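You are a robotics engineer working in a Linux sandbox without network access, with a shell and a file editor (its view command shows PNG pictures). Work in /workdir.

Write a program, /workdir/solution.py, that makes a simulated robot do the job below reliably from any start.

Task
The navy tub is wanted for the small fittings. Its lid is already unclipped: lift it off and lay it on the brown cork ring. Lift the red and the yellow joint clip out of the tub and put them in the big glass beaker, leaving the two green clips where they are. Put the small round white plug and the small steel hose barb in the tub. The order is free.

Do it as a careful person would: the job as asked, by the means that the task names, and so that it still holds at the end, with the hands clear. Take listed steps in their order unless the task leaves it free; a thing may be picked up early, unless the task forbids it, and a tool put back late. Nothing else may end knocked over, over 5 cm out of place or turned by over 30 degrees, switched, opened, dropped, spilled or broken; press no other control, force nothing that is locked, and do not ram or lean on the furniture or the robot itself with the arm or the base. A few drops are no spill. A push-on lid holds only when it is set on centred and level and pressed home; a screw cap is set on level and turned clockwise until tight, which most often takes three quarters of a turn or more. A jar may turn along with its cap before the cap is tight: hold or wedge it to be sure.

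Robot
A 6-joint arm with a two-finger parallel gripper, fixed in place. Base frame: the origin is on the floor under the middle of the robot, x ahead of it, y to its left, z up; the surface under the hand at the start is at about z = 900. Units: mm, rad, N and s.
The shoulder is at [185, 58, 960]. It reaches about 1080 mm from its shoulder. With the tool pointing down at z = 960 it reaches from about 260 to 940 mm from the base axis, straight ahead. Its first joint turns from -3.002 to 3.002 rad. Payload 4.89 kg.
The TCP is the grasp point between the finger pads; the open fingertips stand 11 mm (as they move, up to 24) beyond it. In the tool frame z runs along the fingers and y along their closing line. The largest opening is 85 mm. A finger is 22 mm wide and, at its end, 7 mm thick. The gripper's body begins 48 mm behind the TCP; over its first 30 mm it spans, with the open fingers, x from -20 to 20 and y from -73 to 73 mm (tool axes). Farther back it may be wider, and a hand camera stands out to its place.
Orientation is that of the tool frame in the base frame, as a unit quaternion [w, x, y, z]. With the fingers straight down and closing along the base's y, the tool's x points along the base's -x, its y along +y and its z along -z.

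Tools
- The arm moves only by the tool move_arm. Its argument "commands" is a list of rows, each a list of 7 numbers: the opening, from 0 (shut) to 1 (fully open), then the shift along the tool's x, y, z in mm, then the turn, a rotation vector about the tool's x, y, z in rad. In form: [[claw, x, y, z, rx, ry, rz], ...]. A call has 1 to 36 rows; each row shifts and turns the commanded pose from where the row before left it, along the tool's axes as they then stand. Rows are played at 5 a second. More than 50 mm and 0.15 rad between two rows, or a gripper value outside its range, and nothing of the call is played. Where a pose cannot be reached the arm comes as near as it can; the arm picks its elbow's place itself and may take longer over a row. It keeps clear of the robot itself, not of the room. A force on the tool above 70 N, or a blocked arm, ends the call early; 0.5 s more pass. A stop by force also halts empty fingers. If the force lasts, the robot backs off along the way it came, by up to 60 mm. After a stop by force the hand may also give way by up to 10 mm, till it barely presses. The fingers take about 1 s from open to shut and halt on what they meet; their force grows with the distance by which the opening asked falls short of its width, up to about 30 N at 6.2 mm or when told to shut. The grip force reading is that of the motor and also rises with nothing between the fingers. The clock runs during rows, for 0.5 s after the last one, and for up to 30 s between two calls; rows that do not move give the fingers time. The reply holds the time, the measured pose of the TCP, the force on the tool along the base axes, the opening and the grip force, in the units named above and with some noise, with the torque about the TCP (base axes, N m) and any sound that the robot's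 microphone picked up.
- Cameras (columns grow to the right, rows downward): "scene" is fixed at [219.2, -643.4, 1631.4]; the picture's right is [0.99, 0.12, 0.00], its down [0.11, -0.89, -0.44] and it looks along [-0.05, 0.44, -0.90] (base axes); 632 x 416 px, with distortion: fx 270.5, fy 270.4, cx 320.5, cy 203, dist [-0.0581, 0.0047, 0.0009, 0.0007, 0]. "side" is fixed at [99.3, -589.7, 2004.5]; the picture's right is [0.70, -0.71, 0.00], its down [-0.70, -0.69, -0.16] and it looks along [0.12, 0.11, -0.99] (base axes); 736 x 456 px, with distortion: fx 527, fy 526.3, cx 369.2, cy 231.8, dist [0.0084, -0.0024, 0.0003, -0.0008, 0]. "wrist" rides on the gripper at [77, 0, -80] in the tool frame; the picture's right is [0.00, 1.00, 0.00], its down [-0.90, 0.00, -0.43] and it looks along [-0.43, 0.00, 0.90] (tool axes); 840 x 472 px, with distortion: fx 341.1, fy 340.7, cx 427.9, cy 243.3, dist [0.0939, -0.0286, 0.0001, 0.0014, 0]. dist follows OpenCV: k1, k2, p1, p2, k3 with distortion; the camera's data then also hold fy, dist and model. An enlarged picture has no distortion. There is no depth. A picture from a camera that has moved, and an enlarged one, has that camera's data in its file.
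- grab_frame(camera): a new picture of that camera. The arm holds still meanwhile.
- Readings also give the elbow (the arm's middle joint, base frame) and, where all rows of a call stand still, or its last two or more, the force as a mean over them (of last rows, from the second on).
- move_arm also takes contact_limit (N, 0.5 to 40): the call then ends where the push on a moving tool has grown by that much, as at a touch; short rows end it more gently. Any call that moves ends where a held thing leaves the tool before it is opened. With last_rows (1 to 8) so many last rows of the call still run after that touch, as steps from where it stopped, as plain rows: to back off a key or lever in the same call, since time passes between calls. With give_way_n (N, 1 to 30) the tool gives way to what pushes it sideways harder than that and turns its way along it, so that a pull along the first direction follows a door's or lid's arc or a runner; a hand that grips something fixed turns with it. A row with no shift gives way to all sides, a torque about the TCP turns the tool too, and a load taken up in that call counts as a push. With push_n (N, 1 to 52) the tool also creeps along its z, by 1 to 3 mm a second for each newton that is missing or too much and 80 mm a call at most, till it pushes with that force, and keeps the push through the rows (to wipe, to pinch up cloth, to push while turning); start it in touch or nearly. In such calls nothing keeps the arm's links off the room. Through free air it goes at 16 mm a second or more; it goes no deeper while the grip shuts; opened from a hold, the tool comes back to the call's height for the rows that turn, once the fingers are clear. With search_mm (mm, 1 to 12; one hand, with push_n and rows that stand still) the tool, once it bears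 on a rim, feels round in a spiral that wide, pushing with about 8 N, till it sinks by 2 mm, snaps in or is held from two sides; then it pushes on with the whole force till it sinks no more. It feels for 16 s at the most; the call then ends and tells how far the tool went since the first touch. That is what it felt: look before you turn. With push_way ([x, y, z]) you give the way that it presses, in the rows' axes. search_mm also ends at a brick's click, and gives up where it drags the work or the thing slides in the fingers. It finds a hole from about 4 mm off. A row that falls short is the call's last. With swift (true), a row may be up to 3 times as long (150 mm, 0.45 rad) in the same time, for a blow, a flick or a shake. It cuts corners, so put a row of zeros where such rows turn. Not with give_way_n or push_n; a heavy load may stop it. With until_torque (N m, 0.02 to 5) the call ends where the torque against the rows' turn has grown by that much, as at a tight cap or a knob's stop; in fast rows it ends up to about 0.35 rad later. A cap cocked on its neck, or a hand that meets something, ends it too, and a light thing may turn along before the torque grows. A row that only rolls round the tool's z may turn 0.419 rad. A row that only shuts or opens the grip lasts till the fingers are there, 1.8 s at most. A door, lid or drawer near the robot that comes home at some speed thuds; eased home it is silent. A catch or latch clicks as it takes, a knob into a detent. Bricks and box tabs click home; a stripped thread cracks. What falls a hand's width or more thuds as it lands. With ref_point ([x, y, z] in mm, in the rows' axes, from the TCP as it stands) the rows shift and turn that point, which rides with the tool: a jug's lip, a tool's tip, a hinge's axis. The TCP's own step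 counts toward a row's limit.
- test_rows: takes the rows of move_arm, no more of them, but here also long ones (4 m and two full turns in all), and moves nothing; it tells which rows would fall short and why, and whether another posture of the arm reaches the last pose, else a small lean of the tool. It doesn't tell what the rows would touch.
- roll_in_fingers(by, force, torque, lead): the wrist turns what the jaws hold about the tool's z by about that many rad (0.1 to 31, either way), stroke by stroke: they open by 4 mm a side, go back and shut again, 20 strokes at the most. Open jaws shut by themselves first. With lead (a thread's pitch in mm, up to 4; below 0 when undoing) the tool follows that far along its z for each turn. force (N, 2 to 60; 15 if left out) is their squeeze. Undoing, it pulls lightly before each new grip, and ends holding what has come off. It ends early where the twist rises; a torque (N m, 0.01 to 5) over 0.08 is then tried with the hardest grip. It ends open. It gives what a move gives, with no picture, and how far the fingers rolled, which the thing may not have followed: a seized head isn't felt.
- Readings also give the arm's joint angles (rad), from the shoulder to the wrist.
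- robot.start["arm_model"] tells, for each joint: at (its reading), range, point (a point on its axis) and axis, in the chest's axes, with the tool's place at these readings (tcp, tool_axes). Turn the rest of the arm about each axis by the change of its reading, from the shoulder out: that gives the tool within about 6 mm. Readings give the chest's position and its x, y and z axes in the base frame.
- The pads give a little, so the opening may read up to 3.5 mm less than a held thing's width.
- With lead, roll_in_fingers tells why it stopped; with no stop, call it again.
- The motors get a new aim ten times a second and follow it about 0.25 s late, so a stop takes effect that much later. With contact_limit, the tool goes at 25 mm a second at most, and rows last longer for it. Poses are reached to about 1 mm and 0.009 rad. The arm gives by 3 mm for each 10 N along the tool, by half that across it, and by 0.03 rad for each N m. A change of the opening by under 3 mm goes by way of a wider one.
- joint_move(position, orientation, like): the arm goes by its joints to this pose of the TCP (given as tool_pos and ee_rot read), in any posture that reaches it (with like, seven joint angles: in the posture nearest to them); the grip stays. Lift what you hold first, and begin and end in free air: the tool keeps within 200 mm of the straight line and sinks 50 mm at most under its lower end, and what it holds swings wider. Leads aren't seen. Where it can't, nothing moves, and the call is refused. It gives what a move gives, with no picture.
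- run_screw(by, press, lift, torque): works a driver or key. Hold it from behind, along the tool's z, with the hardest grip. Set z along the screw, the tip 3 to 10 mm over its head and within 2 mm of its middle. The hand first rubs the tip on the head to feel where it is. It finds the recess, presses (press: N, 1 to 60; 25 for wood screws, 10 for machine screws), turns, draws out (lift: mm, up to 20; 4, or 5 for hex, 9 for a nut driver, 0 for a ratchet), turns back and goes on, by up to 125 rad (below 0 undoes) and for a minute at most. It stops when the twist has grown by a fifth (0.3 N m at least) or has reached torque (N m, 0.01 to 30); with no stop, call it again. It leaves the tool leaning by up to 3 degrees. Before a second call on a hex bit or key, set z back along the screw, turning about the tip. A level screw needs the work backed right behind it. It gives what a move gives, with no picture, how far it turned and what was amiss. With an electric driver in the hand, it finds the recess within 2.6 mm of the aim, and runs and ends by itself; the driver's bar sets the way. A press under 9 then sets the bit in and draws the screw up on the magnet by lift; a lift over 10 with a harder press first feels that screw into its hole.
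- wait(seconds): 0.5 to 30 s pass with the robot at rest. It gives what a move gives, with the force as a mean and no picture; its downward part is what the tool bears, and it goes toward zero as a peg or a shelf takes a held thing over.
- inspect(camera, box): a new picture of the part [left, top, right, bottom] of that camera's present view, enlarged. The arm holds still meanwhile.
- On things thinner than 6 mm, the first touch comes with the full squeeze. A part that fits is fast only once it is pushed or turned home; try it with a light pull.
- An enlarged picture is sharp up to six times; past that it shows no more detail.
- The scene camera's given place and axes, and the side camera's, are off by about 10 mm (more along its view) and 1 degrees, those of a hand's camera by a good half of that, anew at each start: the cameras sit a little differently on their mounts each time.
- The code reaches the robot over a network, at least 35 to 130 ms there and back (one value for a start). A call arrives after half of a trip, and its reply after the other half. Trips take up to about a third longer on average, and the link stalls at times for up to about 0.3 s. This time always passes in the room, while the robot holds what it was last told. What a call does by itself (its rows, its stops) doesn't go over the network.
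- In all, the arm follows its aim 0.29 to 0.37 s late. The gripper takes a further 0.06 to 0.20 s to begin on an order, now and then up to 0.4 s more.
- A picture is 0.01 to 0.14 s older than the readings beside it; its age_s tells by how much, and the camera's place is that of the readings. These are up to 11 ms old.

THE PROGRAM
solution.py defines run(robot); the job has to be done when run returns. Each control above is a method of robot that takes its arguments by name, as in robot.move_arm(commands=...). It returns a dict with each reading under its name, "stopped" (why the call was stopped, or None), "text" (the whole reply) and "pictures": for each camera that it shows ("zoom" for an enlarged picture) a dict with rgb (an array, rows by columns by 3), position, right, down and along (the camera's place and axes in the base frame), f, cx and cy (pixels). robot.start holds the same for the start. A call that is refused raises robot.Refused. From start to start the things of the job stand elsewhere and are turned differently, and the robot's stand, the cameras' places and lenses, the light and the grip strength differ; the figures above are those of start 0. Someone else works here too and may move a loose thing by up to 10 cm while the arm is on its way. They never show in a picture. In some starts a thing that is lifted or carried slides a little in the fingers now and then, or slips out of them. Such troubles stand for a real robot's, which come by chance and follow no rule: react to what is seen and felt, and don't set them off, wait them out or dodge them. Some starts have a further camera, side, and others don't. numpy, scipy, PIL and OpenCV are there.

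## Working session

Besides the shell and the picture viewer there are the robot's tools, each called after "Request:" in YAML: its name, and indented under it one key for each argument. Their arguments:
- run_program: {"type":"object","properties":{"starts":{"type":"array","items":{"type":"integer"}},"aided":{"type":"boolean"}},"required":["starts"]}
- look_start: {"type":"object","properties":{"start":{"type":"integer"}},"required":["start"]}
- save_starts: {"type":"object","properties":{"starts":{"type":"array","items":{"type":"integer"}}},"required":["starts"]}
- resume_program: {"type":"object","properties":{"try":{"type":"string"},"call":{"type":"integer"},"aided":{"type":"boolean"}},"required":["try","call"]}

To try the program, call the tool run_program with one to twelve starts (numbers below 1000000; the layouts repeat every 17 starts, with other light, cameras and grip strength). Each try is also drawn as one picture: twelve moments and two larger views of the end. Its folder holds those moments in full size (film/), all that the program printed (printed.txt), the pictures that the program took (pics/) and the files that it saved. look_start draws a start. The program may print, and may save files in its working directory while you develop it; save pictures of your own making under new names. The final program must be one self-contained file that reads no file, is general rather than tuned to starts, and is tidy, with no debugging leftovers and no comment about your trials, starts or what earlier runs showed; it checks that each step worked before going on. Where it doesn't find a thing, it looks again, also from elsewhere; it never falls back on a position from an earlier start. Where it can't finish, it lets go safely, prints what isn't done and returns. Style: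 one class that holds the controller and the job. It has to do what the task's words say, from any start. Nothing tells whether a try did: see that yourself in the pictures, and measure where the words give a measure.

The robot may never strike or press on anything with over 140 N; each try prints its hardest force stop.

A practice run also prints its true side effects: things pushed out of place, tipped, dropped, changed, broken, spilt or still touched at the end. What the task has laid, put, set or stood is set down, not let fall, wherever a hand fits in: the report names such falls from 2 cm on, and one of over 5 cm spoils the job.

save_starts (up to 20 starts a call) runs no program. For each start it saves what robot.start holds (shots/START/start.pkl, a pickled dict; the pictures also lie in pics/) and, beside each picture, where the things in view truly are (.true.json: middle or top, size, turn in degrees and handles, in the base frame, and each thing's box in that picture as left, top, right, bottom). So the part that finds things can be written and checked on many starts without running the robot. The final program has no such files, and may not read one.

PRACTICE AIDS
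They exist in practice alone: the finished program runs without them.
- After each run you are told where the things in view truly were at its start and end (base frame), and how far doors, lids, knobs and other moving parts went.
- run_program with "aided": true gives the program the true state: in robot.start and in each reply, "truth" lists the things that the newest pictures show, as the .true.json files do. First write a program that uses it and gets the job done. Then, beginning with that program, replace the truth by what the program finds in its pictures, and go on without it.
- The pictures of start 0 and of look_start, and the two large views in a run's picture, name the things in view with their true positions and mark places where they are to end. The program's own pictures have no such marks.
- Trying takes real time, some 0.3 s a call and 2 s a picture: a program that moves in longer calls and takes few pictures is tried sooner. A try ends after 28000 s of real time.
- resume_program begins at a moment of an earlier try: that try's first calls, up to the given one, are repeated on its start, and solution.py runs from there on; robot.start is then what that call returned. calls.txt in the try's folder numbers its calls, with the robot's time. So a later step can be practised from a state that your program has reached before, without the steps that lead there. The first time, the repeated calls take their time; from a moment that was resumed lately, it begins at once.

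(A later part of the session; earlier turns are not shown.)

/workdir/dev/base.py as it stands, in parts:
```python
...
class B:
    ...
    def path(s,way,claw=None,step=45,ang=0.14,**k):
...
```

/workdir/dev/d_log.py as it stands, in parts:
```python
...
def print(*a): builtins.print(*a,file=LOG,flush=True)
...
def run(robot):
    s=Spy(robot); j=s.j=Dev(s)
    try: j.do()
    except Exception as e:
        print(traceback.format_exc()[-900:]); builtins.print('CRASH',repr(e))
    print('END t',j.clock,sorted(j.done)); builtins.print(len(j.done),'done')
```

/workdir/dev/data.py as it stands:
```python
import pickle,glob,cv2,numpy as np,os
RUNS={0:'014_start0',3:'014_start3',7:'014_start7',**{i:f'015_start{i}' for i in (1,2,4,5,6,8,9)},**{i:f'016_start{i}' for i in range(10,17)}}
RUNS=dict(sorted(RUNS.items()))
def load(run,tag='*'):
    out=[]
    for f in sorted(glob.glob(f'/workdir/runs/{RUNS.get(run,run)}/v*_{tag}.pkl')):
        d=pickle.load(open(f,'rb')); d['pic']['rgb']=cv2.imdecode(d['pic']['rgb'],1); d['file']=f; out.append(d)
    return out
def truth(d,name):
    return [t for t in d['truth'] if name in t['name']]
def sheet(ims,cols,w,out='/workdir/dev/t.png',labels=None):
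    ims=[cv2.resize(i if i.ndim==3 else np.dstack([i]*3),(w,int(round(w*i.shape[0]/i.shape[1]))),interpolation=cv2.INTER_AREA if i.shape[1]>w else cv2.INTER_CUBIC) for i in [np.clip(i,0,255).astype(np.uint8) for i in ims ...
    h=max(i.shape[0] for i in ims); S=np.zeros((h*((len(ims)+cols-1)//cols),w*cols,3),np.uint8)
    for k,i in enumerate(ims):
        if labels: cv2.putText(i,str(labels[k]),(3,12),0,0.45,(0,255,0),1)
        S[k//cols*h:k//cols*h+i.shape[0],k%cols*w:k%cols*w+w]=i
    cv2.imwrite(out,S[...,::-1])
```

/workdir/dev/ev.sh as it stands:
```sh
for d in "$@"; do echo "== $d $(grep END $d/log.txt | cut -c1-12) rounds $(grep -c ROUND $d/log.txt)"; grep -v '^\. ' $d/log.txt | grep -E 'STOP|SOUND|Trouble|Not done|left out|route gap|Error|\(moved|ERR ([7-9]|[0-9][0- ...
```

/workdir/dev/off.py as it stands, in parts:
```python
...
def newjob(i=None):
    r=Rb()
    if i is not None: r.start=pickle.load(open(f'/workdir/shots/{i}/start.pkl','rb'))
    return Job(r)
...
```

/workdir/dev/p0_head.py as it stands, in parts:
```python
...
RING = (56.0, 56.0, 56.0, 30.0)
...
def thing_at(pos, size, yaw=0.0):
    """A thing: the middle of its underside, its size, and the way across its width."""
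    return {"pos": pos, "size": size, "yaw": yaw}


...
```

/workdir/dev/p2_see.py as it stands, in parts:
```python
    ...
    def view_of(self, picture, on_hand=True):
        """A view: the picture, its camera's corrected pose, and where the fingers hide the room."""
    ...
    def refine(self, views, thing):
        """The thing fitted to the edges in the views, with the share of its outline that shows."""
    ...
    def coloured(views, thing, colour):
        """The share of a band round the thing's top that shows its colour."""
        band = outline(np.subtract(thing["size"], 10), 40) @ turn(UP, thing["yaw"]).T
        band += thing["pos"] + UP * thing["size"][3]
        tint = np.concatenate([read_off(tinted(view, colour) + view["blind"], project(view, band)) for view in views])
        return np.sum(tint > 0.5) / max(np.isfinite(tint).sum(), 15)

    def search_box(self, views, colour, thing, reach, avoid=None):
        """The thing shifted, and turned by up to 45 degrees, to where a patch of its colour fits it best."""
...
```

Request:
run_program:
  starts: [34,35,36,37,38,39,40,41,46,47,48,49]
  aided: true

```text
start 34: the program ran to its end; ended at 278 s after 145 calls; force stops 0; side effects: none; picture: runs/021_start34/film.png
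truly, at the start (base frame, mm): navy tub lid middle [597.0, -618.0, 943.0], turned -135.0 degrees; cork ring middle [506.0, -481.0, 915.0], turned -70.0 degrees; big beaker middle [19.0, -651.0, 960.0], turned 29.0 degrees; white blanking plug middle [91.0, -479.0, 910.0], turned -92.0 degrees; navy clip tub middle [613.0, -631.0, 920.0], turned -132.0 degrees; steel hose barb middle [252.0, -423.0, 913.0], turned -101.0 degrees; yellow vent valve middle [713.0, -355.0, 1259.0], turned to 0.0 degrees (shut 0.0, open 90.0); marker pen middle [580.0, -325.0, 909.0], turned -110.0 degrees; red vacuum valve middle [782.0, -357.0, 1268.0], turned to 0.0 degrees (shut 0.0, open 90.0)
truly, at the end (base frame, mm): navy tub lid middle [500.0, -475.0, 933.0], turned -135.0 degrees; cork ring middle [506.0, -481.0, 915.0], turned -70.0 degrees; joint clip middle [20.0, -636.0, 913.0], turned -52.0 degrees; big beaker middle [19.0, -651.0, 960.0], turned 29.0 degrees; joint clip middle [30.0, -663.0, 913.0], turned 178.0 degrees; white blanking plug middle [590.0, -597.0, 914.0], turned -55.0 degrees; navy clip tub middle [613.0, -631.0, 920.0], turned -132.0 degrees; steel hose barb middle [614.0, -634.0, 917.0], turned -108.0 degrees; marker pen middle [580.0, -325.0, 909.0], turned -110.0 degrees; yellow vent valve middle [713.0, -355.0, 1259.0], turned to 0.0 degrees (shut 0.0, open 90.0)
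truly, parts that move: yellow vent valve turns from 0 (shut) to 90 (open) degrees: 0 at the start, 0 to 0 on the way, 0 at the end; red vacuum valve turns from 0 (shut) to 90 (open) degrees: 0 at the start, 0 to 0 on the way, 0 at the end; black joint clamp turns from 0 (shut) to 100 (open) degrees: 0 at the start, 0 to 0 on the way, 0 at the end; joint clamp lock screw turns from 0 (shut) to 180 (open) degrees: 0 at the start, 0 to 0 on the way, 0 at the end; stirrer dial turns from 0 (shut) to 270 (open) degrees: 0 at the start, 0 to 0 on the way, 0 at the end; small flange clamp wing nut turns from 0 (shut) to 180 (open) degrees: -0 at the start, -0 to -0 on the way, -0 at the end; big flange clamp turns from 0 (shut) to 60 (open) degrees: -0 at the start, -0 to -0 on the way, -0 at the end; hose flange clamp wing nut turns from 0 (shut) to 180 (open) degrees: -0 at the start, -0 to -0 on the way, -0 at the end
5 done

start 35: the program ran to its end; ended at 275 s after 143 calls; force stops 0; side effects: none; picture: runs/021_start35/film.png
truly, at the start (base frame, mm): navy tub lid middle [561.0, -582.0, 943.0], turned -135.0 degrees; cork ring middle [463.0, -418.0, 915.0], turned 54.0 degrees; big beaker middle [133.0, -523.0, 960.0], turned -43.0 degrees; white blanking plug middle [371.0, -243.0, 910.0], turned 172.0 degrees; navy clip tub middle [578.0, -596.0, 920.0], turned -132.0 degrees; steel hose barb middle [270.0, -409.0, 913.0], turned 71.0 degrees; joint clamp lock screw middle [184.0, -838.0, 1134.0], turned to 0.0 degrees (shut 0.0, open 180.0); black joint clamp middle [205.0, -828.0, 1133.0], turned to 0.0 degrees (shut 0.0, open 100.0); receiving flask middle [229.0, -856.0, 1059.0], turned -135.0 degrees; stirrer dial middle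 [9.0, -884.0, 965.0], turned to 0.0 degrees (shut 0.0, open 270.0); blue shop towel middle [237.0, -771.0, 900.0], its own corners [[212.0, -622.0, 901.0], [86.0, -757.0, 900.0], [262.0, -921.0, 900.0], [388.0, -786.0, 900.0]], 100% lying open
truly, at the end (base frame, mm): navy tub lid middle [463.0, -424.0, 933.0], turned -135.0 degrees; cork ring middle [463.0, -418.0, 915.0], turned 54.0 degrees; joint clip middle [126.0, -504.0, 916.0], turned 61.0 degrees; big beaker middle [133.0, -523.0, 960.0], turned -43.0 degrees; joint clip middle [142.0, -519.0, 914.0], turned -110.0 degrees; white blanking plug middle [575.0, -541.0, 914.0], turned 163.0 degrees; navy clip tub middle [578.0, -596.0, 920.0], turned -132.0 degrees; steel hose barb middle [579.0, -597.0, 917.0], turned 71.0 degrees; marker pen middle [545.0, -290.0, 909.0], turned -110.0 degrees; yellow vent valve middle [677.0, -320.0, 1259.0], turned to 0.0 degrees (shut 0.0, open 90.0)
truly, parts that move: joint clamp lock screw turns from 0 (shut) to 180 (open) degrees: 0 at the start, 0 to 0 on the way, 0 at the end; black joint clamp turns from 0 (shut) to 100 (open) degrees: 0 at the start, 0 to 0 on the way, 0 at the end; stirrer dial turns from 0 (shut) to 270 (open) degrees: 0 at the start, 0 to 0 on the way, 0 at the end; yellow vent valve turns from 0 (shut) to 90 (open) degrees: 0 at the start, 0 to 0 on the way, 0 at the end; red vacuum valve turns from 0 (shut) to 90 (open) degrees: 0 at the start, 0 to 0 on the way, 0 at the end; mantle heat switch turns from 0 (shut) to 24 (open) degrees: -0 at the start, -0 to -0 on the way, -0 at the end
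5 done

start 36: the program ran to its end; ended at 213 s after 112 calls; force stops 0; side effects: none; picture: runs/021_start36/film.png
truly, at the start (base frame, mm): navy tub lid middle [809.0, -15.0, 943.0], turned -90.0 degrees; cork ring middle [564.0, -49.0, 915.0], turned 28.0 degrees; big beaker middle [369.0, -202.0, 960.0], turned -33.0 degrees; white blanking plug middle [360.0, -17.0, 910.0], turned 51.0 degrees; navy clip tub middle [830.0, -13.0, 920.0], turned -87.0 degrees; steel hose barb middle [328.0, -104.0, 913.0], turned -112.0 degrees; yellow vent valve middle [705.0, 253.0, 1259.0], turned to 0.0 degrees (shut 0.0, open 90.0); red vacuum valve middle [756.0, 300.0, 1268.0], turned to 0.0 degrees (shut 0.0, open 90.0)
truly, at the end (base frame, mm): navy tub lid middle [567.0, -50.0, 933.0], turned -100.0 degrees; cork ring middle [564.0, -49.0, 915.0], turned 28.0 degrees; big beaker middle [369.0, -202.0, 960.0], turned -33.0 degrees; joint clip middle [364.0, -203.0, 914.0], turned 0.0 degrees; white blanking plug middle [871.0, -21.0, 914.0], turned 54.0 degrees; navy clip tub middle [831.0, -13.0, 920.0], turned -87.0 degrees; steel hose barb middle [830.0, -13.0, 917.0], turned -106.0 degrees; marker pen middle [590.0, 180.0, 909.0], turned -65.0 degrees; yellow vent valve middle [705.0, 253.0, 1259.0], turned to 0.0 degrees (shut 0.0, open 90.0); joint clip middle [809.0, -74.0, 913.0], turned 120.0 degrees
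truly, parts that move: yellow vent valve turns from 0 (shut) to 90 (open) degrees: 0 at the start, 0 to 0 on the way, 0 at the end; red vacuum valve turns from 0 (shut) to 90 (open) degrees: 0 at the start, 0 to 0 on the way, 0 at the end; black joint clamp turns from 0 (shut) to 100 (open) degrees: 0 at the start, 0 to 0 on the way, 0 at the end; stirrer dial turns from 0 (shut) to 270 (open) degrees: 0 at the start, 0 to 0 on the way, 0 at the end; hose flange clamp wing nut turns from 0 (shut) to 180 (open) degrees: -0 at the start, -0 to -0 on the way, -0 at the end; big flange clamp turns from 0 (shut) to 60 (open) degrees: -0 at the start, -0 to -0 on the way, -0 at the end; mantle heat switch turns from 0 (shut) to 24 (open) degrees: -0 at the start, -0 to -0 on the way, -0 at the end; joint clamp lock screw turns from 0 (shut) to 180 (open) degrees: 0 at the start, 0 to 0 on the way, 0 at the end
5 done

start 37: the program ran to its end; ended at 212 s after 112 calls; force stops 0; side effects: none; picture: runs/021_start37/film.png
truly, at the start (base frame, mm): navy tub lid middle [561.0, -653.0, 943.0], turned -135.0 degrees; cork ring middle [333.0, -641.0, 915.0], turned 18.0 degrees; big beaker middle [128.0, -538.0, 960.0], turned -33.0 degrees; white blanking plug middle [221.0, -292.0, 910.0], turned -75.0 degrees; navy clip tub middle [578.0, -667.0, 920.0], turned -132.0 degrees; steel hose barb middle [396.0, -386.0, 913.0], turned -44.0 degrees; hose flange clamp wing nut middle [220.0, -833.0, 1460.0], turned to -0.0 degrees (shut 0.0, open 180.0)
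truly, at the end (base frame, mm): navy tub lid middle [331.0, -646.0, 933.0], turned -150.0 degrees; cork ring middle [333.0, -641.0, 915.0], turned 18.0 degrees; joint clip middle [120.0, -540.0, 916.0], turned -159.0 degrees; big beaker middle [128.0, -538.0, 960.0], turned -33.0 degrees; joint clip middle [113.0, -550.0, 914.0], turned -177.0 degrees; white blanking plug middle [577.0, -734.0, 914.0], turned -65.0 degrees; navy clip tub middle [577.0, -667.0, 920.0], turned -132.0 degrees; steel hose barb middle [579.0, -669.0, 917.0], turned -52.0 degrees; marker pen middle [544.0, -361.0, 909.0], turned -110.0 degrees; yellow vent valve middle [677.0, -390.0, 1259.0], turned to 0.0 degrees (shut 0.0, open 90.0)
truly, parts that move: hose flange clamp wing nut turns from 0 (shut) to 180 (open) degrees: -0 at the start, -0 to -0 on the way, -0 at the end; yellow vent valve turns from 0 (shut) to 90 (open) degrees: 0 at the start, 0 to 0 on the way, 0 at the end; red vacuum valve turns from 0 (shut) to 90 (open) degrees: 0 at the start, 0 to 0 on the way, 0 at the end; stirrer dial turns from 0 (shut) to 270 (open) degrees: 0 at the start, 0 to 0 on the way, 0 at the end; mantle heat switch turns from 0 (shut) to 24 (open) degrees: -0 at the start, -0 to -0 on the way, -0 at the end; black joint clamp turns from 0 (shut) to 100 (open) degrees: 0 at the start, 0 to 0 on the way, 0 at the end; joint clamp lock screw turns from 0 (shut) to 180 (open) degrees: 0 at the start, 0 to 0 on the way, 0 at the end
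5 done

start 38: the program ran to its end; ended at 277 s after 146 calls; force stops 0; side effects: none; picture: runs/021_start38/film.png
truly, at the start (base frame, mm): navy tub lid middle [597.0, -618.0, 943.0], turned -135.0 degrees; cork ring middle [423.0, -499.0, 915.0], turned 38.0 degrees; big beaker middle [135.0, -487.0, 960.0], turned -108.0 degrees; white blanking plug middle [277.0, -334.0, 910.0], turned -177.0 degrees; navy clip tub middle [613.0, -631.0, 920.0], turned -132.0 degrees; steel hose barb middle [293.0, -219.0, 913.0], turned -3.0 degrees; yellow vent valve middle [713.0, -355.0, 1259.0], turned to 0.0 degrees (shut 0.0, open 90.0); marker pen middle [580.0, -325.0, 909.0], turned -110.0 degrees; red vacuum valve middle [782.0, -357.0, 1268.0], turned to 0.0 degrees (shut 0.0, open 90.0)
truly, at the end (base frame, mm): navy tub lid middle [424.0, -502.0, 933.0], turned -134.0 degrees; cork ring middle [423.0, -499.0, 915.0], turned 38.0 degrees; joint clip middle [147.0, -492.0, 916.0], turned -50.0 degrees; big beaker middle [135.0, -487.0, 960.0], turned -108.0 degrees; joint clip middle [133.0, -462.0, 916.0], turned 9.0 degrees; white blanking plug middle [606.0, -610.0, 914.0], turned -166.0 degrees; navy clip tub middle [612.0, -632.0, 920.0], turned -132.0 degrees; steel hose barb middle [637.0, -671.0, 917.0], turned -5.0 degrees; marker pen middle [580.0, -325.0, 909.0], turned -110.0 degrees; yellow vent valve middle [713.0, -355.0, 1259.0], turned to 0.0 degrees (shut 0.0, open 90.0)
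truly, parts that move: yellow vent valve turns from 0 (shut) to 90 (open) degrees: 0 at the start, 0 to 0 on the way, 0 at the end; red vacuum valve turns from 0 (shut) to 90 (open) degrees: 0 at the start, 0 to 0 on the way, 0 at the end; stirrer dial turns from 0 (shut) to 270 (open) degrees: 0 at the start, 0 to 0 on the way, 0 at the end; hose flange clamp wing nut turns from 0 (shut) to 180 (open) degrees: -0 at the start, -0 to -0 on the way, -0 at the end; black joint clamp turns from 0 (shut) to 100 (open) degrees: 0 at the start, 0 to 0 on the way, 0 at the end; joint clamp lock screw turns from 0 (shut) to 180 (open) degrees: 0 at the start, 0 to 0 on the way, 0 at the end; mantle heat switch turns from 0 (shut) to 24 (open) degrees: -0 at the start, -0 to -0 on the way, -0 at the end
5 done

start 39: the program ran to its end; ended at 215 s after 112 calls; force stops 0; side effects: none; picture: runs/021_start39/film.png
truly, at the start (base frame, mm): navy tub lid middle [597.0, -618.0, 943.0], turned -135.0 degrees; cork ring middle [346.0, -472.0, 915.0], turned -156.0 degrees; big beaker middle [137.0, -647.0, 960.0], turned -129.0 degrees; white blanking plug middle [272.0, -208.0, 910.0], turned 62.0 degrees; navy clip tub middle [613.0, -631.0, 920.0], turned -132.0 degrees; steel hose barb middle [422.0, -248.0, 913.0], turned 20.0 degrees; black joint clamp middle [241.0, -863.0, 1133.0], turned to 0.0 degrees (shut 0.0, open 100.0); joint clamp lock screw middle [219.0, -873.0, 1134.0], turned to 0.0 degrees (shut 0.0, open 180.0)
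truly, at the end (base frame, mm): navy tub lid middle [346.0, -475.0, 933.0], turned -145.0 degrees; cork ring middle [346.0, -472.0, 915.0], turned -156.0 degrees; joint clip middle [119.0, -636.0, 916.0], turned 81.0 degrees; big beaker middle [137.0, -647.0, 960.0], turned -129.0 degrees; joint clip middle [132.0, -666.0, 918.0], turned 70.0 degrees; white blanking plug middle [597.0, -589.0, 914.0], turned 58.0 degrees; navy clip tub middle [613.0, -632.0, 920.0], turned -132.0 degrees; steel hose barb middle [614.0, -633.0, 917.0], turned 11.0 degrees; marker pen middle [580.0, -325.0, 909.0], turned -110.0 degrees; yellow vent valve middle [713.0, -355.0, 1259.0], turned to 0.0 degrees (shut 0.0, open 90.0)
truly, parts that move: black joint clamp turns from 0 (shut) to 100 (open) degrees: 0 at the start, 0 to 0 on the way, 0 at the end; joint clamp lock screw turns from 0 (shut) to 180 (open) degrees: 0 at the start, 0 to 0 on the way, 0 at the end; yellow vent valve turns from 0 (shut) to 90 (open) degrees: 0 at the start, 0 to 0 on the way, 0 at the end; red vacuum valve turns from 0 (shut) to 90 (open) degrees: 0 at the start, 0 to 0 on the way, 0 at the end; stirrer dial turns from 0 (shut) to 270 (open) degrees: 0 at the start, 0 to 0 on the way, 0 at the end; mantle heat switch turns from 0 (shut) to 24 (open) degrees: -0 at the start, -0 to -0 on the way, -0 at the end
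5 done

start 40: the program ran to its end; ended at 222 s after 112 calls; force stops 0; side effects: none; picture: runs/021_start40/film.png
truly, at the start (base frame, mm): navy tub lid middle [597.0, -618.0, 943.0], turned -135.0 degrees; cork ring middle [504.0, -514.0, 915.0], turned 45.0 degrees; big beaker middle [287.0, -518.0, 960.0], turned 80.0 degrees; white blanking plug middle [351.0, -421.0, 910.0], turned 23.0 degrees; navy clip tub middle [613.0, -631.0, 920.0], turned -132.0 degrees; steel hose barb middle [417.0, -284.0, 913.0], turned 48.0 degrees; black joint clamp middle [241.0, -863.0, 1133.0], turned to 0.0 degrees (shut 0.0, open 100.0); joint clamp lock screw middle [219.0, -873.0, 1134.0], turned to 0.0 degrees (shut 0.0, open 180.0)
truly, at the end (base frame, mm): navy tub lid middle [505.0, -517.0, 933.0], turned -135.0 degrees; cork ring middle [504.0, -514.0, 915.0], turned 45.0 degrees; joint clip middle [273.0, -535.0, 918.0], turned -50.0 degrees; big beaker middle [287.0, -518.0, 960.0], turned 80.0 degrees; joint clip middle [300.0, -525.0, 916.0], turned 46.0 degrees; white blanking plug middle [603.0, -687.0, 914.0], turned 43.0 degrees; navy clip tub middle [614.0, -633.0, 920.0], turned -132.0 degrees; steel hose barb middle [616.0, -632.0, 917.0], turned 38.0 degrees; marker pen middle [580.0, -325.0, 909.0], turned -110.0 degrees; yellow vent valve middle [713.0, -355.0, 1259.0], turned to 0.0 degrees (shut 0.0, open 90.0)
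truly, parts that move: black joint clamp turns from 0 (shut) to 100 (open) degrees: 0 at the start, 0 to 0 on the way, 0 at the end; joint clamp lock screw turns from 0 (shut) to 180 (open) degrees: 0 at the start, 0 to 0 on the way, 0 at the end; yellow vent valve turns from 0 (shut) to 90 (open) degrees: 0 at the start, 0 to 0 on the way, 0 at the end; stirrer dial turns from 0 (shut) to 270 (open) degrees: 0 at the start, 0 to 0 on the way, 0 at the end; mantle heat switch turns from 0 (shut) to 24 (open) degrees: -0 at the start, -0 to -0 on the way, -0 at the end
5 done

start 41: the program ran to its end; ended at 219 s after 115 calls; force stops 0; side effects: none; picture: runs/021_start41/film.png
truly, at the start (base frame, mm): navy tub lid middle [597.0, -618.0, 943.0], turned -135.0 degrees; cork ring middle [309.0, -433.0, 915.0], turned -20.0 degrees; big beaker middle [-1.0, -597.0, 960.0], turned -90.0 degrees; white blanking plug middle [405.0, -332.0, 910.0], turned 24.0 degrees; navy clip tub middle [613.0, -631.0, 920.0], turned -132.0 degrees; steel hose barb middle [443.0, -356.0, 913.0], turned -51.0 degrees; yellow vent valve middle [713.0, -355.0, 1259.0], turned to 0.0 degrees (shut 0.0, open 90.0); red vacuum valve middle [782.0, -357.0, 1268.0], turned to 0.0 degrees (shut 0.0, open 90.0); lab towel middle [685.0, -48.0, 903.0], its own corners [[486.0, -86.0, 901.0], [491.0, -88.0, 903.0], [495.0, -82.0, 904.0], [498.0, -79.0, 906.0]], 27% lying open; marker pen middle [580.0, -325.0, 909.0], turned -110.0 degrees
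truly, at the end (base frame, mm): navy tub lid middle [306.0, -434.0, 933.0], turned 159.0 degrees; cork ring middle [309.0, -433.0, 915.0], turned -20.0 degrees; joint clip middle [-14.0, -593.0, 918.0], turned -64.0 degrees; big beaker middle [-1.0, -597.0, 960.0], turned -90.0 degrees; joint clip middle [12.0, -613.0, 916.0], turned 135.0 degrees; white blanking plug middle [613.0, -686.0, 914.0], turned 16.0 degrees; navy clip tub middle [613.0, -632.0, 920.0], turned -132.0 degrees; steel hose barb middle [614.0, -631.0, 917.0], turned -49.0 degrees; marker pen middle [580.0, -325.0, 909.0], turned -110.0 degrees; yellow vent valve middle [713.0, -355.0, 1259.0], turned to 0.0 degrees (shut 0.0, open 90.0)
truly, parts that move: yellow vent valve turns from 0 (shut) to 90 (open) degrees: 0 at the start, 0 to 0 on the way, 0 at the end; red vacuum valve turns from 0 (shut) to 90 (open) degrees: 0 at the start, 0 to 0 on the way, 0 at the end; black joint clamp turns from 0 (shut) to 100 (open) degrees: 0 at the start, 0 to 0 on the way, 0 at the end; joint clamp lock screw turns from 0 (shut) to 180 (open) degrees: 0 at the start, 0 to 0 on the way, 0 at the end; stirrer dial turns from 0 (shut) to 270 (open) degrees: 0 at the start, 0 to 0 on the way, 0 at the end; hose flange clamp wing nut turns from 0 (shut) to 180 (open) degrees: -0 at the start, -0 to -0 on the way, -0 at the end; small flange clamp wing nut turns from 0 (shut) to 180 (open) degrees: -0 at the start, -0 to -0 on the way, -0 at the end; big flange clamp turns from 0 (shut) to 60 (open) degrees: -0 at the start, -0 to -0 on the way, -0 at the end
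5 done

start 46: the program ran to its end; ended at 216 s after 112 calls; force stops 0; side effects: none; picture: runs/021_start46/film.png
truly, at the start (base frame, mm): navy tub lid middle [859.0, -15.0, 943.0], turned -90.0 degrees; cork ring middle [581.0, -81.0, 915.0], turned -88.0 degrees; big beaker middle [401.0, -153.0, 960.0], turned -50.0 degrees; white blanking plug middle [404.0, 19.0, 910.0], turned -123.0 degrees; navy clip tub middle [880.0, -13.0, 920.0], turned -87.0 degrees; steel hose barb middle [358.0, 87.0, 913.0], turned -178.0 degrees
truly, at the end (base frame, mm): navy tub lid middle [583.0, -84.0, 933.0], turned -130.0 degrees; cork ring middle [581.0, -81.0, 915.0], turned -88.0 degrees; joint clip middle [384.0, -149.0, 916.0], turned -45.0 degrees; big beaker middle [401.0, -153.0, 960.0], turned -50.0 degrees; joint clip middle [399.0, -170.0, 916.0], turned -137.0 degrees; white blanking plug middle [922.0, -31.0, 914.0], turned -136.0 degrees; navy clip tub middle [881.0, -13.0, 920.0], turned -87.0 degrees; steel hose barb middle [881.0, -13.0, 917.0], turned 179.0 degrees; marker pen middle [640.0, 180.0, 909.0], turned -65.0 degrees; yellow vent valve middle [755.0, 253.0, 1259.0], turned to 0.0 degrees (shut 0.0, open 90.0)
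truly, parts that move: yellow vent valve turns from 0 (shut) to 90 (open) degrees: 0 at the start, 0 to 0 on the way, 0 at the end; red vacuum valve turns from 0 (shut) to 90 (open) degrees: 0 at the start, 0 to 0 on the way, 0 at the end; black joint clamp turns from 0 (shut) to 100 (open) degrees: 0 at the start, 0 to 0 on the way, 0 at the end; stirrer dial turns from 0 (shut) to 270 (open) degrees: 0 at the start, 0 to 0 on the way, 0 at the end; hose flange clamp wing nut turns from 0 (shut) to 180 (open) degrees: -0 at the start, -0 to -0 on the way, -0 at the end; big flange clamp turns from 0 (shut) to 60 (open) degrees: -0 at the start, -0 to -0 on the way, -0 at the end; mantle heat switch turns from 0 (shut) to 24 (open) degrees: -0 at the start, -0 to -0 on the way, -0 at the end; joint clamp lock screw turns from 0 (shut) to 180 (open) degrees: 0 at the start, 0 to 0 on the way, 0 at the end
5 done

start 47: the program ran to its end; ended at 222 s after 112 calls; force stops 0; side effects: none; picture: runs/021_start47/film.png
truly, at the start (base frame, mm): navy tub lid middle [561.0, -582.0, 943.0], turned -135.0 degrees; cork ring middle [383.0, -450.0, 915.0], turned -132.0 degrees; big beaker middle [92.0, -554.0, 960.0], turned -36.0 degrees; white blanking plug middle [336.0, -258.0, 910.0], turned -137.0 degrees; navy clip tub middle [578.0, -596.0, 920.0], turned -132.0 degrees; steel hose barb middle [436.0, -310.0, 913.0], turned -51.0 degrees; yellow vent valve middle [677.0, -320.0, 1259.0], turned to 0.0 degrees (shut 0.0, open 90.0); marker pen middle [545.0, -290.0, 909.0], turned -110.0 degrees
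truly, at the end (base frame, mm): navy tub lid middle [388.0, -452.0, 933.0], turned -114.0 degrees; cork ring middle [383.0, -450.0, 915.0], turned -132.0 degrees; joint clip middle [107.0, -541.0, 918.0], turned 36.0 degrees; big beaker middle [92.0, -555.0, 960.0], turned -36.0 degrees; joint clip middle [86.0, -549.0, 916.0], turned -62.0 degrees; white blanking plug middle [570.0, -575.0, 914.0], turned -142.0 degrees; navy clip tub middle [578.0, -596.0, 920.0], turned -132.0 degrees; steel hose barb middle [587.0, -620.0, 917.0], turned -36.0 degrees; marker pen middle [545.0, -290.0, 909.0], turned -110.0 degrees; yellow vent valve middle [677.0, -320.0, 1259.0], turned to 0.0 degrees (shut 0.0, open 90.0)
truly, parts that move: yellow vent valve turns from 0 (shut) to 90 (open) degrees: 0 at the start, 0 to 0 on the way, 0 at the end; red vacuum valve turns from 0 (shut) to 90 (open) degrees: 0 at the start, 0 to 0 on the way, 0 at the end; black joint clamp turns from 0 (shut) to 100 (open) degrees: 0 at the start, 0 to 0 on the way, 0 at the end; joint clamp lock screw turns from 0 (shut) to 180 (open) degrees: 0 at the start, 0 to 0 on the way, 0 at the end; stirrer dial turns from 0 (shut) to 270 (open) degrees: 0 at the start, 0 to 0 on the way, 0 at the end; hose flange clamp wing nut turns from 0 (shut) to 180 (open) degrees: -0 at the start, -0 to -0 on the way, -0 at the end; big flange clamp turns from 0 (shut) to 60 (open) degrees: -0 at the start, -0 to -0 on the way, -0 at the end; mantle heat switch turns from 0 (shut) to 24 (open) degrees: -0 at the start, -0 to -0 on the way, -0 at the end
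5 done

start 48: the program ran to its end; ended at 216 s after 114 calls; force stops 0; side effects: none; picture: runs/021_start48/film.png
truly, at the start (base frame, mm): navy tub lid middle [859.0, -15.0, 943.0], turned -90.0 degrees; cork ring middle [713.0, -183.0, 915.0], turned 178.0 degrees; big beaker middle [401.0, -262.0, 960.0], turned -14.0 degrees; white blanking plug middle [528.0, -313.0, 910.0], turned 7.0 degrees; navy clip tub middle [880.0, -13.0, 920.0], turned -87.0 degrees; steel hose barb middle [560.0, 112.0, 913.0], turned -54.0 degrees; hose flange clamp wing nut middle [745.0, -384.0, 1460.0], turned to -0.0 degrees (shut 0.0, open 180.0); joint clamp lock screw middle [772.0, -463.0, 1134.0], turned to 0.0 degrees (shut 0.0, open 180.0); black joint clamp middle [780.0, -440.0, 1133.0], turned to 0.0 degrees (shut 0.0, open 100.0)
truly, at the end (base frame, mm): navy tub lid middle [713.0, -189.0, 933.0], turned -141.0 degrees; cork ring middle [713.0, -183.0, 915.0], turned 178.0 degrees; joint clip middle [393.0, -282.0, 913.0], turned -27.0 degrees; big beaker middle [401.0, -262.0, 960.0], turned -14.0 degrees; white blanking plug middle [920.0, -31.0, 914.0], turned 68.0 degrees; navy clip tub middle [880.0, -13.0, 920.0], turned -87.0 degrees; steel hose barb middle [881.0, -14.0, 917.0], turned -61.0 degrees; marker pen middle [640.0, 180.0, 909.0], turned -65.0 degrees; yellow vent valve middle [755.0, 253.0, 1259.0], turned to 0.0 degrees (shut 0.0, open 90.0)
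truly, parts that move: hose flange clamp wing nut turns from 0 (shut) to 180 (open) degrees: -0 at the start, -0 to -0 on the way, -0 at the end; joint clamp lock screw turns from 0 (shut) to 180 (open) degrees: 0 at the start, 0 to 0 on the way, 0 at the end; black joint clamp turns from 0 (shut) to 100 (open) degrees: 0 at the start, 0 to 0 on the way, 0 at the end; yellow vent valve turns from 0 (shut) to 90 (open) degrees: 0 at the start, 0 to 0 on the way, 0 at the end; red vacuum valve turns from 0 (shut) to 90 (open) degrees: 0 at the start, 0 to 0 on the way, 0 at the end; stirrer dial turns from 0 (shut) to 270 (open) degrees: 0 at the start, 0 to 0 on the way, 0 at the end; big flange clamp turns from 0 (shut) to 60 (open) degrees: -0 at the start, -0 to -0 on the way, -0 at the end; mantle heat switch turns from 0 (shut) to 24 (open) degrees: -0 at the start, -0 to -0 on the way, -0 at the end
5 done

start 49: the program ran to its end; ended at 289 s after 150 calls; force stops 0; side effects: none; picture: runs/021_start49/film.png
truly, at the start (base frame, mm): navy tub lid middle [561.0, -653.0, 943.0], turned -135.0 degrees; cork ring middle [447.0, -559.0, 915.0], turned -149.0 degrees; big beaker middle [56.0, -743.0, 960.0], turned 163.0 degrees; white blanking plug middle [293.0, -474.0, 910.0], turned -96.0 degrees; navy clip tub middle [578.0, -667.0, 920.0], turned -132.0 degrees; steel hose barb middle [373.0, -295.0, 913.0], turned 139.0 degrees; yellow vent valve middle [677.0, -390.0, 1259.0], turned to 0.0 degrees (shut 0.0, open 90.0)
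truly, at the end (base frame, mm): navy tub lid middle [449.0, -560.0, 933.0], turned -140.0 degrees; cork ring middle [447.0, -559.0, 915.0], turned -149.0 degrees; big beaker middle [56.0, -743.0, 960.0], turned 163.0 degrees; joint clip middle [43.0, -729.0, 918.0], turned -175.0 degrees; white blanking plug middle [573.0, -732.0, 914.0], turned -63.0 degrees; navy clip tub middle [578.0, -667.0, 920.0], turned -132.0 degrees; steel hose barb middle [576.0, -667.0, 917.0], turned 129.0 degrees; marker pen middle [545.0, -361.0, 909.0], turned -110.0 degrees; yellow vent valve middle [677.0, -390.0, 1259.0], turned to 0.0 degrees (shut 0.0, open 90.0)
truly, parts that move: yellow vent valve turns from 0 (shut) to 90 (open) degrees: 0 at the start, 0 to 0 on the way, 0 at the end; red vacuum valve turns from 0 (shut) to 90 (open) degrees: 0 at the start, 0 to 0 on the way, 0 at the end; black joint clamp turns from 0 (shut) to 100 (open) degrees: 0 at the start, 0 to 0 on the way, 0 at the end; joint clamp lock screw turns from 0 (shut) to 180 (open) degrees: 0 at the start, 0 to 0 on the way, 0 at the end; stirrer dial turns from 0 (shut) to 270 (open) degrees: 0 at the start, 0 to 0 on the way, 0 at the end; hose flange clamp wing nut turns from 0 (shut) to 180 (open) degrees: -0 at the start, -0 to -0 on the way, -0 at the end; big flange clamp turns from 0 (shut) to 60 (open) degrees: -0 at the start, -0 to -0 on the way, -0 at the end; mantle heat switch turns from 0 (shut) to 24 (open) degrees: -0 at the start, -0 to -0 on the way, -0 at the end
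5 done
```

```bash
cd /workdir && bash dev/ev.sh runs/021_*
```

```text
== runs/021_start34 END t 278.4  rounds 3
  route gap -1000.0 to [ 385. -422. 1056.]
Trouble: there is no free way.
  ring lay_lid (0.42, 'ERR 12.8 [-12.3   3.4]')
== runs/021_start35 END t 275.2  rounds 3
Trouble: the barb is not in the fingers.
  STOP t 167.0 ['let_go', 'holding'] the held thing left the tool [ 272. -407.  994.]
  STOP t 183.6 ['put_in_tub', 'travel'] the held thing left the tool [ 391. -361.  993.]
== runs/021_start36 END t 212.9  rounds 2
== runs/021_start37 END t 212.0  rounds 3
Trouble: the arm fell short.
A viewpoint is left out: the arm fell short.
  ring lay_lid (0.44, 'ERR 8.7 [-4.6  7.4]')
== runs/021_start38 END t 276.9  rounds 3
Trouble: the red clip is not in the fingers.
  route gap 9.6 to [ 669. -244. 1050.]
  route gap 9.6 to [ 614. -577.  997.]
  STOP t 186.6 ['put_in_tub', 'travel'] the held thing left the tool [ 457. -465.  998.]
== runs/021_start39 END t 214.9  rounds 2
== runs/021_start40 END t 221.6  rounds 2
  see lid check_lid [ 499. -511.  930.] 0.99 ERR 8.3 [-8.3 -0. ]
== runs/021_start41 END t 218.6  rounds 2
  route gap 9.8 to [ 666. -247. 1050.]
== runs/021_start46 END t 215.5  rounds 2
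== runs/021_start47 END t 221.4  rounds 2
  see lid take_stock [ 556. -575.  940.] 0.98 ERR 8.7 [-8.6  1.3]
== runs/021_start48 END t 216.0  rounds 2
  ring lay_lid (0.5, 'ERR 7.2 [0.4 7.1]')
== runs/021_start49 END t 289.3  rounds 3
  see lid check_lid [ 445. -554.  930.] 1.0 ERR 7.4 [-7.2  1.4]
  STOP t 96.7 ['put_in_beaker', 'travel'] the held thing left the tool [ 160. -728. 1066.]
  SOUND 96.7 ['heard: thud']
  STOP t 185.5 ['put_in_tub', 'travel'] the held thing left the tool [ 403. -569.  994.]
  see lid check_lid [ 445. -554.  930.] 1.0 ERR 7.1 [-7.   1.4]
```

```bash
cd /workdir && grep -n -B22 -A8 'no free way' runs/021_start34/log.txt | cut -c1-170; echo; grep -n -B8 -A3 'fell short' runs/021_start37/log.txt | cut -c1-170; echo; grep -n -B7 -A5 'not in the fingers' runs/021_start35/log.txt | cut -c1-170
```

```text
14-. 25.9 work move_lid lift_lid [ 360. -471. 1175.] e [  74.5 -116.2  -24.6] 1865 ask 26 w 26.2 F [0.0, -0.1, 0.2]
15-  lay plan [-30.0, 0.42, 1.0] 9.4 (array([ 0.,  0., 30.]), 5)
16-  lift plan [-30.0, 0.42, 1.0] 23
17-. 28.8 lift_lid travel move [ 493. -575. 1039.] e [-0.8  1.  -0.5] 4 ask 26 w 26.2 F [0.7, 0.0, 0.7]
18-  ring lift_lid (0.83, 'ERR 3.0 [-2.8  1.2]')
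19-  see lid lift_lid [ 597. -617.  940.] 1.0 ERR 1.2 [-0.8  1. ]
20-. 30.8 move_lid lift_lid move [ 493. -574.  990.] e [-0.1  0.5 -0.4] 3 ask 26 w 26.2 F [-0.1, 0.2, 0.7]
21-. 33.8 move_lid lift_lid feel [ 516. -583.  949.] e [ 0.2  0.1 -0. ] 3 ask 26 w 26.2 F [0.9, -0.1, 0.1]
22-. 35.7 move_lid lift_lid move [ 516. -582.  949.] e [ 0.4  0.2 -0.6] 3 ask 15 w 15.2 F [0.0, 0.1, 0.3]
23-. 38.4 move_lid lift_lid move [ 513. -580. 1009.] e [-0.1  0.9  0.4] 5 ask 0 w 5.6 F [0.0, 0.3, -1.1]
24-  lay plan [-30.0, 0.42, 1.0] 9.4 (array([ 0.,  0., 30.]), 5)
25-. 41.3 lay_lid travel move [ 424. -455. 1026.] e [ 0.5 -0.3  0.2] 2 ask 0 w 5.6 F [-0.4, 0.5, -0.7]
26-  ring lay_lid None
27-  lay plan [-30.0, 0.42, 1.0] 9.4 (array([ 0.,  0., 30.]), 5)
28-  route gap -1000.0 to [ 385. -422. 1056.]
29-. 42.6 move_lid holding grip [ 424. -455. 1026.] e [ 0.5 -0.3  0.2] 2 ask 0 w 5.6 F [-0.5, -0.5, -1.2]
30-. 45.4 move_lid travel move [ 513. -580. 1009.] e [-0.2  0.2  0.4] 5 ask 0 w 5.6 F [-0.3, 0.3, -0.1]
31-. 47.8 work move_lid move [ 514. -581.  960.] e [ 0.4  0.1 -0.1] 6 ask 0 w 6.3 F [-0.5, 0.3, 1.1]
32-. 51.4 work move_lid move [ 516. -582.  950.] e [ 1.   0.3 -0.2] 6 ask 15 w 14.8 F [-0.3, -0.2, 0.5]
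33-. 53.3 work move_lid move [ 516. -582.  950.] e [0.7 0.3 0.3] 6 ask 26 w 26.3 F [0.4, 0.3, -0.3]
34-. 55.4 work move_lid move [ 493. -575.  957.] e [ 0.3 -0.6 -0.5] 6 ask 26 w 26.3 F [-0.6, 0.6, 0.7]
35-. 57.6 work move_lid move [ 494. -574. 1040.] e [ 0.4  1.  -0.3] 4 ask 26 w 26.3 F [0.0, 1.0, -0.1]
36:Trouble: there is no free way.
37-ROUND 1 t 57.6 []
38-. 60.1 take_posture travel move [ 360. -472. 1176.] e [ 0.7 -1.3  0.8] 3 ask 26 w 26.3 F [-0.1, 0.0, -0.1]
39-. 64.1 work take_stock tour [ 284. -354. 1200.] e [-74.6 117.   25.1] 1867 ask 26 w 26.3 F [0.4, 0.1, -0.3]
40-. 66.6 tour travel move [ 372. -160. 1200.] e [ 0.9 -0.1  0.5] 5 ask 85 w 84.6 F [-0.1, 0.5, 0.6]
41-. 69.4 tour travel move [ 427. -288. 1129.] e [-0.5 -0.4 -0.7] 6 ask 85 w 84.6 F [-0.1, 0.2, 1.0]
42-. 72.2 tour travel move [ 202. -344. 1200.] e [ 0.3 -0.2 -0.4] 3 ask 85 w 84.6 F [-0.3, -0.2, 0.9]
43-. 74.8 tour travel move [ 151. -563. 1130.] e [-1.  -0.2 -0.4] 3 ask 85 w 84.6 F [-0.6, 0.6, -0.1]
44-. 77.5 tour travel move [  68. -534. 1170.] e [0.7 0.4 0.2] 7 ask 85 w 84.6 F [-1.0, 0.8, 0.4]

1-ROUND 0 t 0.0 []
2-. 1.4 take_stock find_site move [ 204. -414. 1269.] e [-236.4 -414.3   68.6] 0 ask 85 w 85.3 F [0.1, 0.7, 0.0]
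3:Trouble: the arm fell short.
4-ROUND 1 t 1.4 []
5-  see lid find_site [ 575. -660.  940.] 0 ERR 15.6 [14.  -6.9]
6-. 2.7 tour travel move [ 203. -413. 1269.] e [ -98.  -184.4   68.7] 1243 ask 85 w 85.3 F [-0.4, 0.2, -0.2]
7:A viewpoint is left out: the arm fell short.
8-. 5.2 tour travel move [ 372. -349. 1131.] e [0.6 0.3 1.1] 6 ask 85 w 85.3 F [1.3, 0.0, 0.2]
9-. 8.0 tour travel move [ 151. -429. 1199.] e [-0.8  0.4 -0.9] 7 ask 85 w 85.3 F [0.1, 0.3, -0.2]
10-. 10.7 tour travel move [ 124. -652. 1131.] e [-1.6  0.4  1. ] 6 ask 85 w 85.3 F [0.3, 0.4, -0.1]

90-  fittings identify {'barb': (1.01, 'ERR 3.0 [')}
91-  grasp plan barb ERR 3.0 [-0.4  2.9] swing 0 lean 0 50.0 36.2
92-. 157.6 pick travel move [ 271. -407.  994.] e [-0.6  0.1  1.2] 4 ask 50 w 50.5 F [1.3, -0.6, -0.5]
93-. 159.3 pick pick move [ 271. -407.  978.] e [-0.9 -0.3  1.5] 4 ask 50 w 50.5 F [0.2, 0.3, 0.1]
94-. 162.1 pick pick feel [ 271. -406.  928.] e [-0.9  0.3  1.2] 4 ask 50 w 50.5 F [-0.3, 0.2, 0.0]
95-. 163.9 pick pick grip [ 271. -406.  928.] e [-0.9  0.3  1.3] 4 ask 0 w 18.7 F [0.8, 0.2, 0.3]
96-. 166.2 pick pick move [ 272. -407.  994.] e [-0.  -0.5  1.8] 4 ask 0 w 0.1 F [-0.6, -0.8, 0.5]
97:Trouble: the barb is not in the fingers.
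98-  STOP t 167.0 ['let_go', 'holding'] stopped in row 1: the held thing left the tool; the commanded pose is now the measured one [ 272. -407.  994.]
99-. 167.0 let_go holding grip [ 272. -407.  994.] e [-0.1 -0.6  1.8] 4 ask 0 w 0.1 F [0.3, 0.5, 0.7]
100-. 169.8 look_down travel move [ 428. -288. 1050.] e [-0.6 -0.2  0.2] 2 ask 85 w 85.3 F [0.9, -0.2, 0.3]
101-  fittings identify {'plug': (0.78, 'ERR 1.2 [')}
102-  grasp plan plug ERR 1.2 [-1.1 -0.6] swing 0 lean 0 50.0 84.3
```

```bash
cd /workdir/dev && cat > endsheet.py <<'EOF'
"""Last beaker zoom and last tub view of each run."""
from data import *
import sys
ims=[];lab=[]
for r in sys.argv[1:]:
    r=os.path.basename(r.rstrip('/'))
    for tag in ('look_in_beakerZ','look_in_tub'):
        f=sorted(glob.glob(f'/workdir/runs/{r}/v*_{tag}.pkl'))
        if not f: ims.append(np.zeros((472,840,3))); lab.append(r); continue
        d=pickle.load(open(f[-1],'rb')); ims.append(cv2.imdecode(d['pic']['rgb'],1)); lab.append(r)
sheet(ims,6,260,labels=lab)
EOF
python endsheet.py ../runs/021_*
```

```text
(no output)
```

View /workdir/dev/t.png

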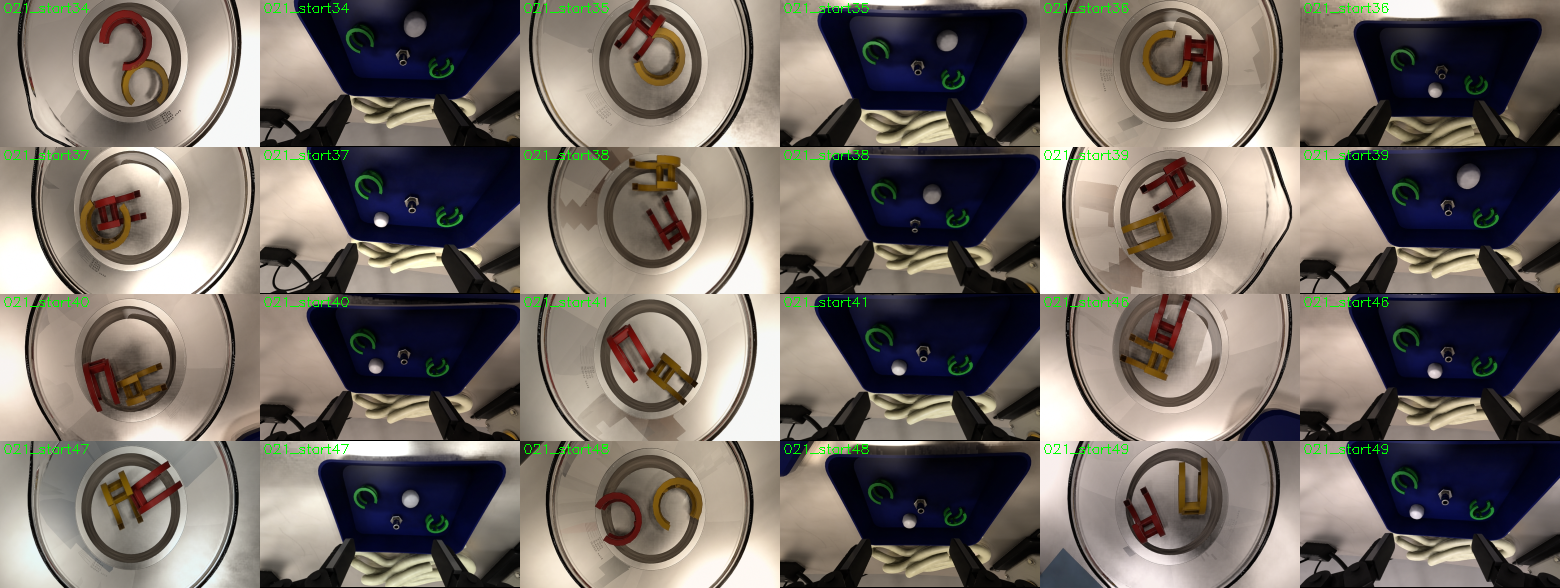

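```bash
cd /workdir && head -12 runs/021_start37/calls.txt | cut -c1-260; ls runs/021_start37/pics | head; cd dev; python - <<'EOF'
from off import *
D=load('021_start34','lay_lid'); 
ims=[d['pic']['rgb'] for d in D]
import glob
ims+= [cv2.imread(f)[...,::-1] for f in sorted(glob.glob('/workdir/runs/021_start37/pics/*'))[:12] if f.endswith('png')][:3]
sheet(ims,3,520)
for d in D:
    j=newjob(); j.mount=d['mount']; j.things=d['things']; j.pos,j.rot,j.width,j.load=d['pos'],d['rot'],d['width'],d['load']; v=j.view_of(d['pic'])
    start=thing_at(d['things']['ring']['pos'],RING)
    for g in (start,j.search_box([v],'cork',start,120)):
        f=j.refine([v],g); print(np.round(g['pos']),np.round(f['pos']),round(f['share'],2),round(j.coloured([v],f,'cork'),2))
EOF
```

```text
1 1.4 s move_arm
2 2.7 s move_arm
3 5.2 s move_arm
4 5.3 s grab_frame
5 8.0 s move_arm
6 8.1 s grab_frame
7 10.7 s move_arm
8 10.7 s grab_frame
9 13.5 s move_arm
10 13.6 s grab_frame
11 19.9 s move_arm
12 24.2 s joint_move
000_scene.json
000_scene.png
000_side.json
000_side.png
000_wrist.json
000_wrist.png
005_wrist.json
005_wrist.png
007_wrist.json
007_wrist.png
[ 507. -480.  900.] [ 503. -476.  900.] 0.34 1.0
[ 497. -470.  900.] [ 503. -476.  900.] 0.33 1.0
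[ 507. -480.  900.] [ 505. -476.  900.] 0.34 1.0
[ 502. -470.  900.] [ 504. -475.  900.] 0.32 1.0
[ 507. -480.  900.] [ 507. -478.  900.] 0.41 1.0
[ 502. -470.  900.] [ 500. -470.  900.] 0.42 1.0
[ 500. -470.  900.] [ 504. -475.  900.] 0.4 1.0
[ 500. -470.  900.] [ 504. -475.  900.] 0.4 1.0
[ 500. -470.  900.] [ 510. -482.  900.] 0.69 0.31
[ 450. -445.  900.] [ 456. -446.  900.] 0.26 0.69
```

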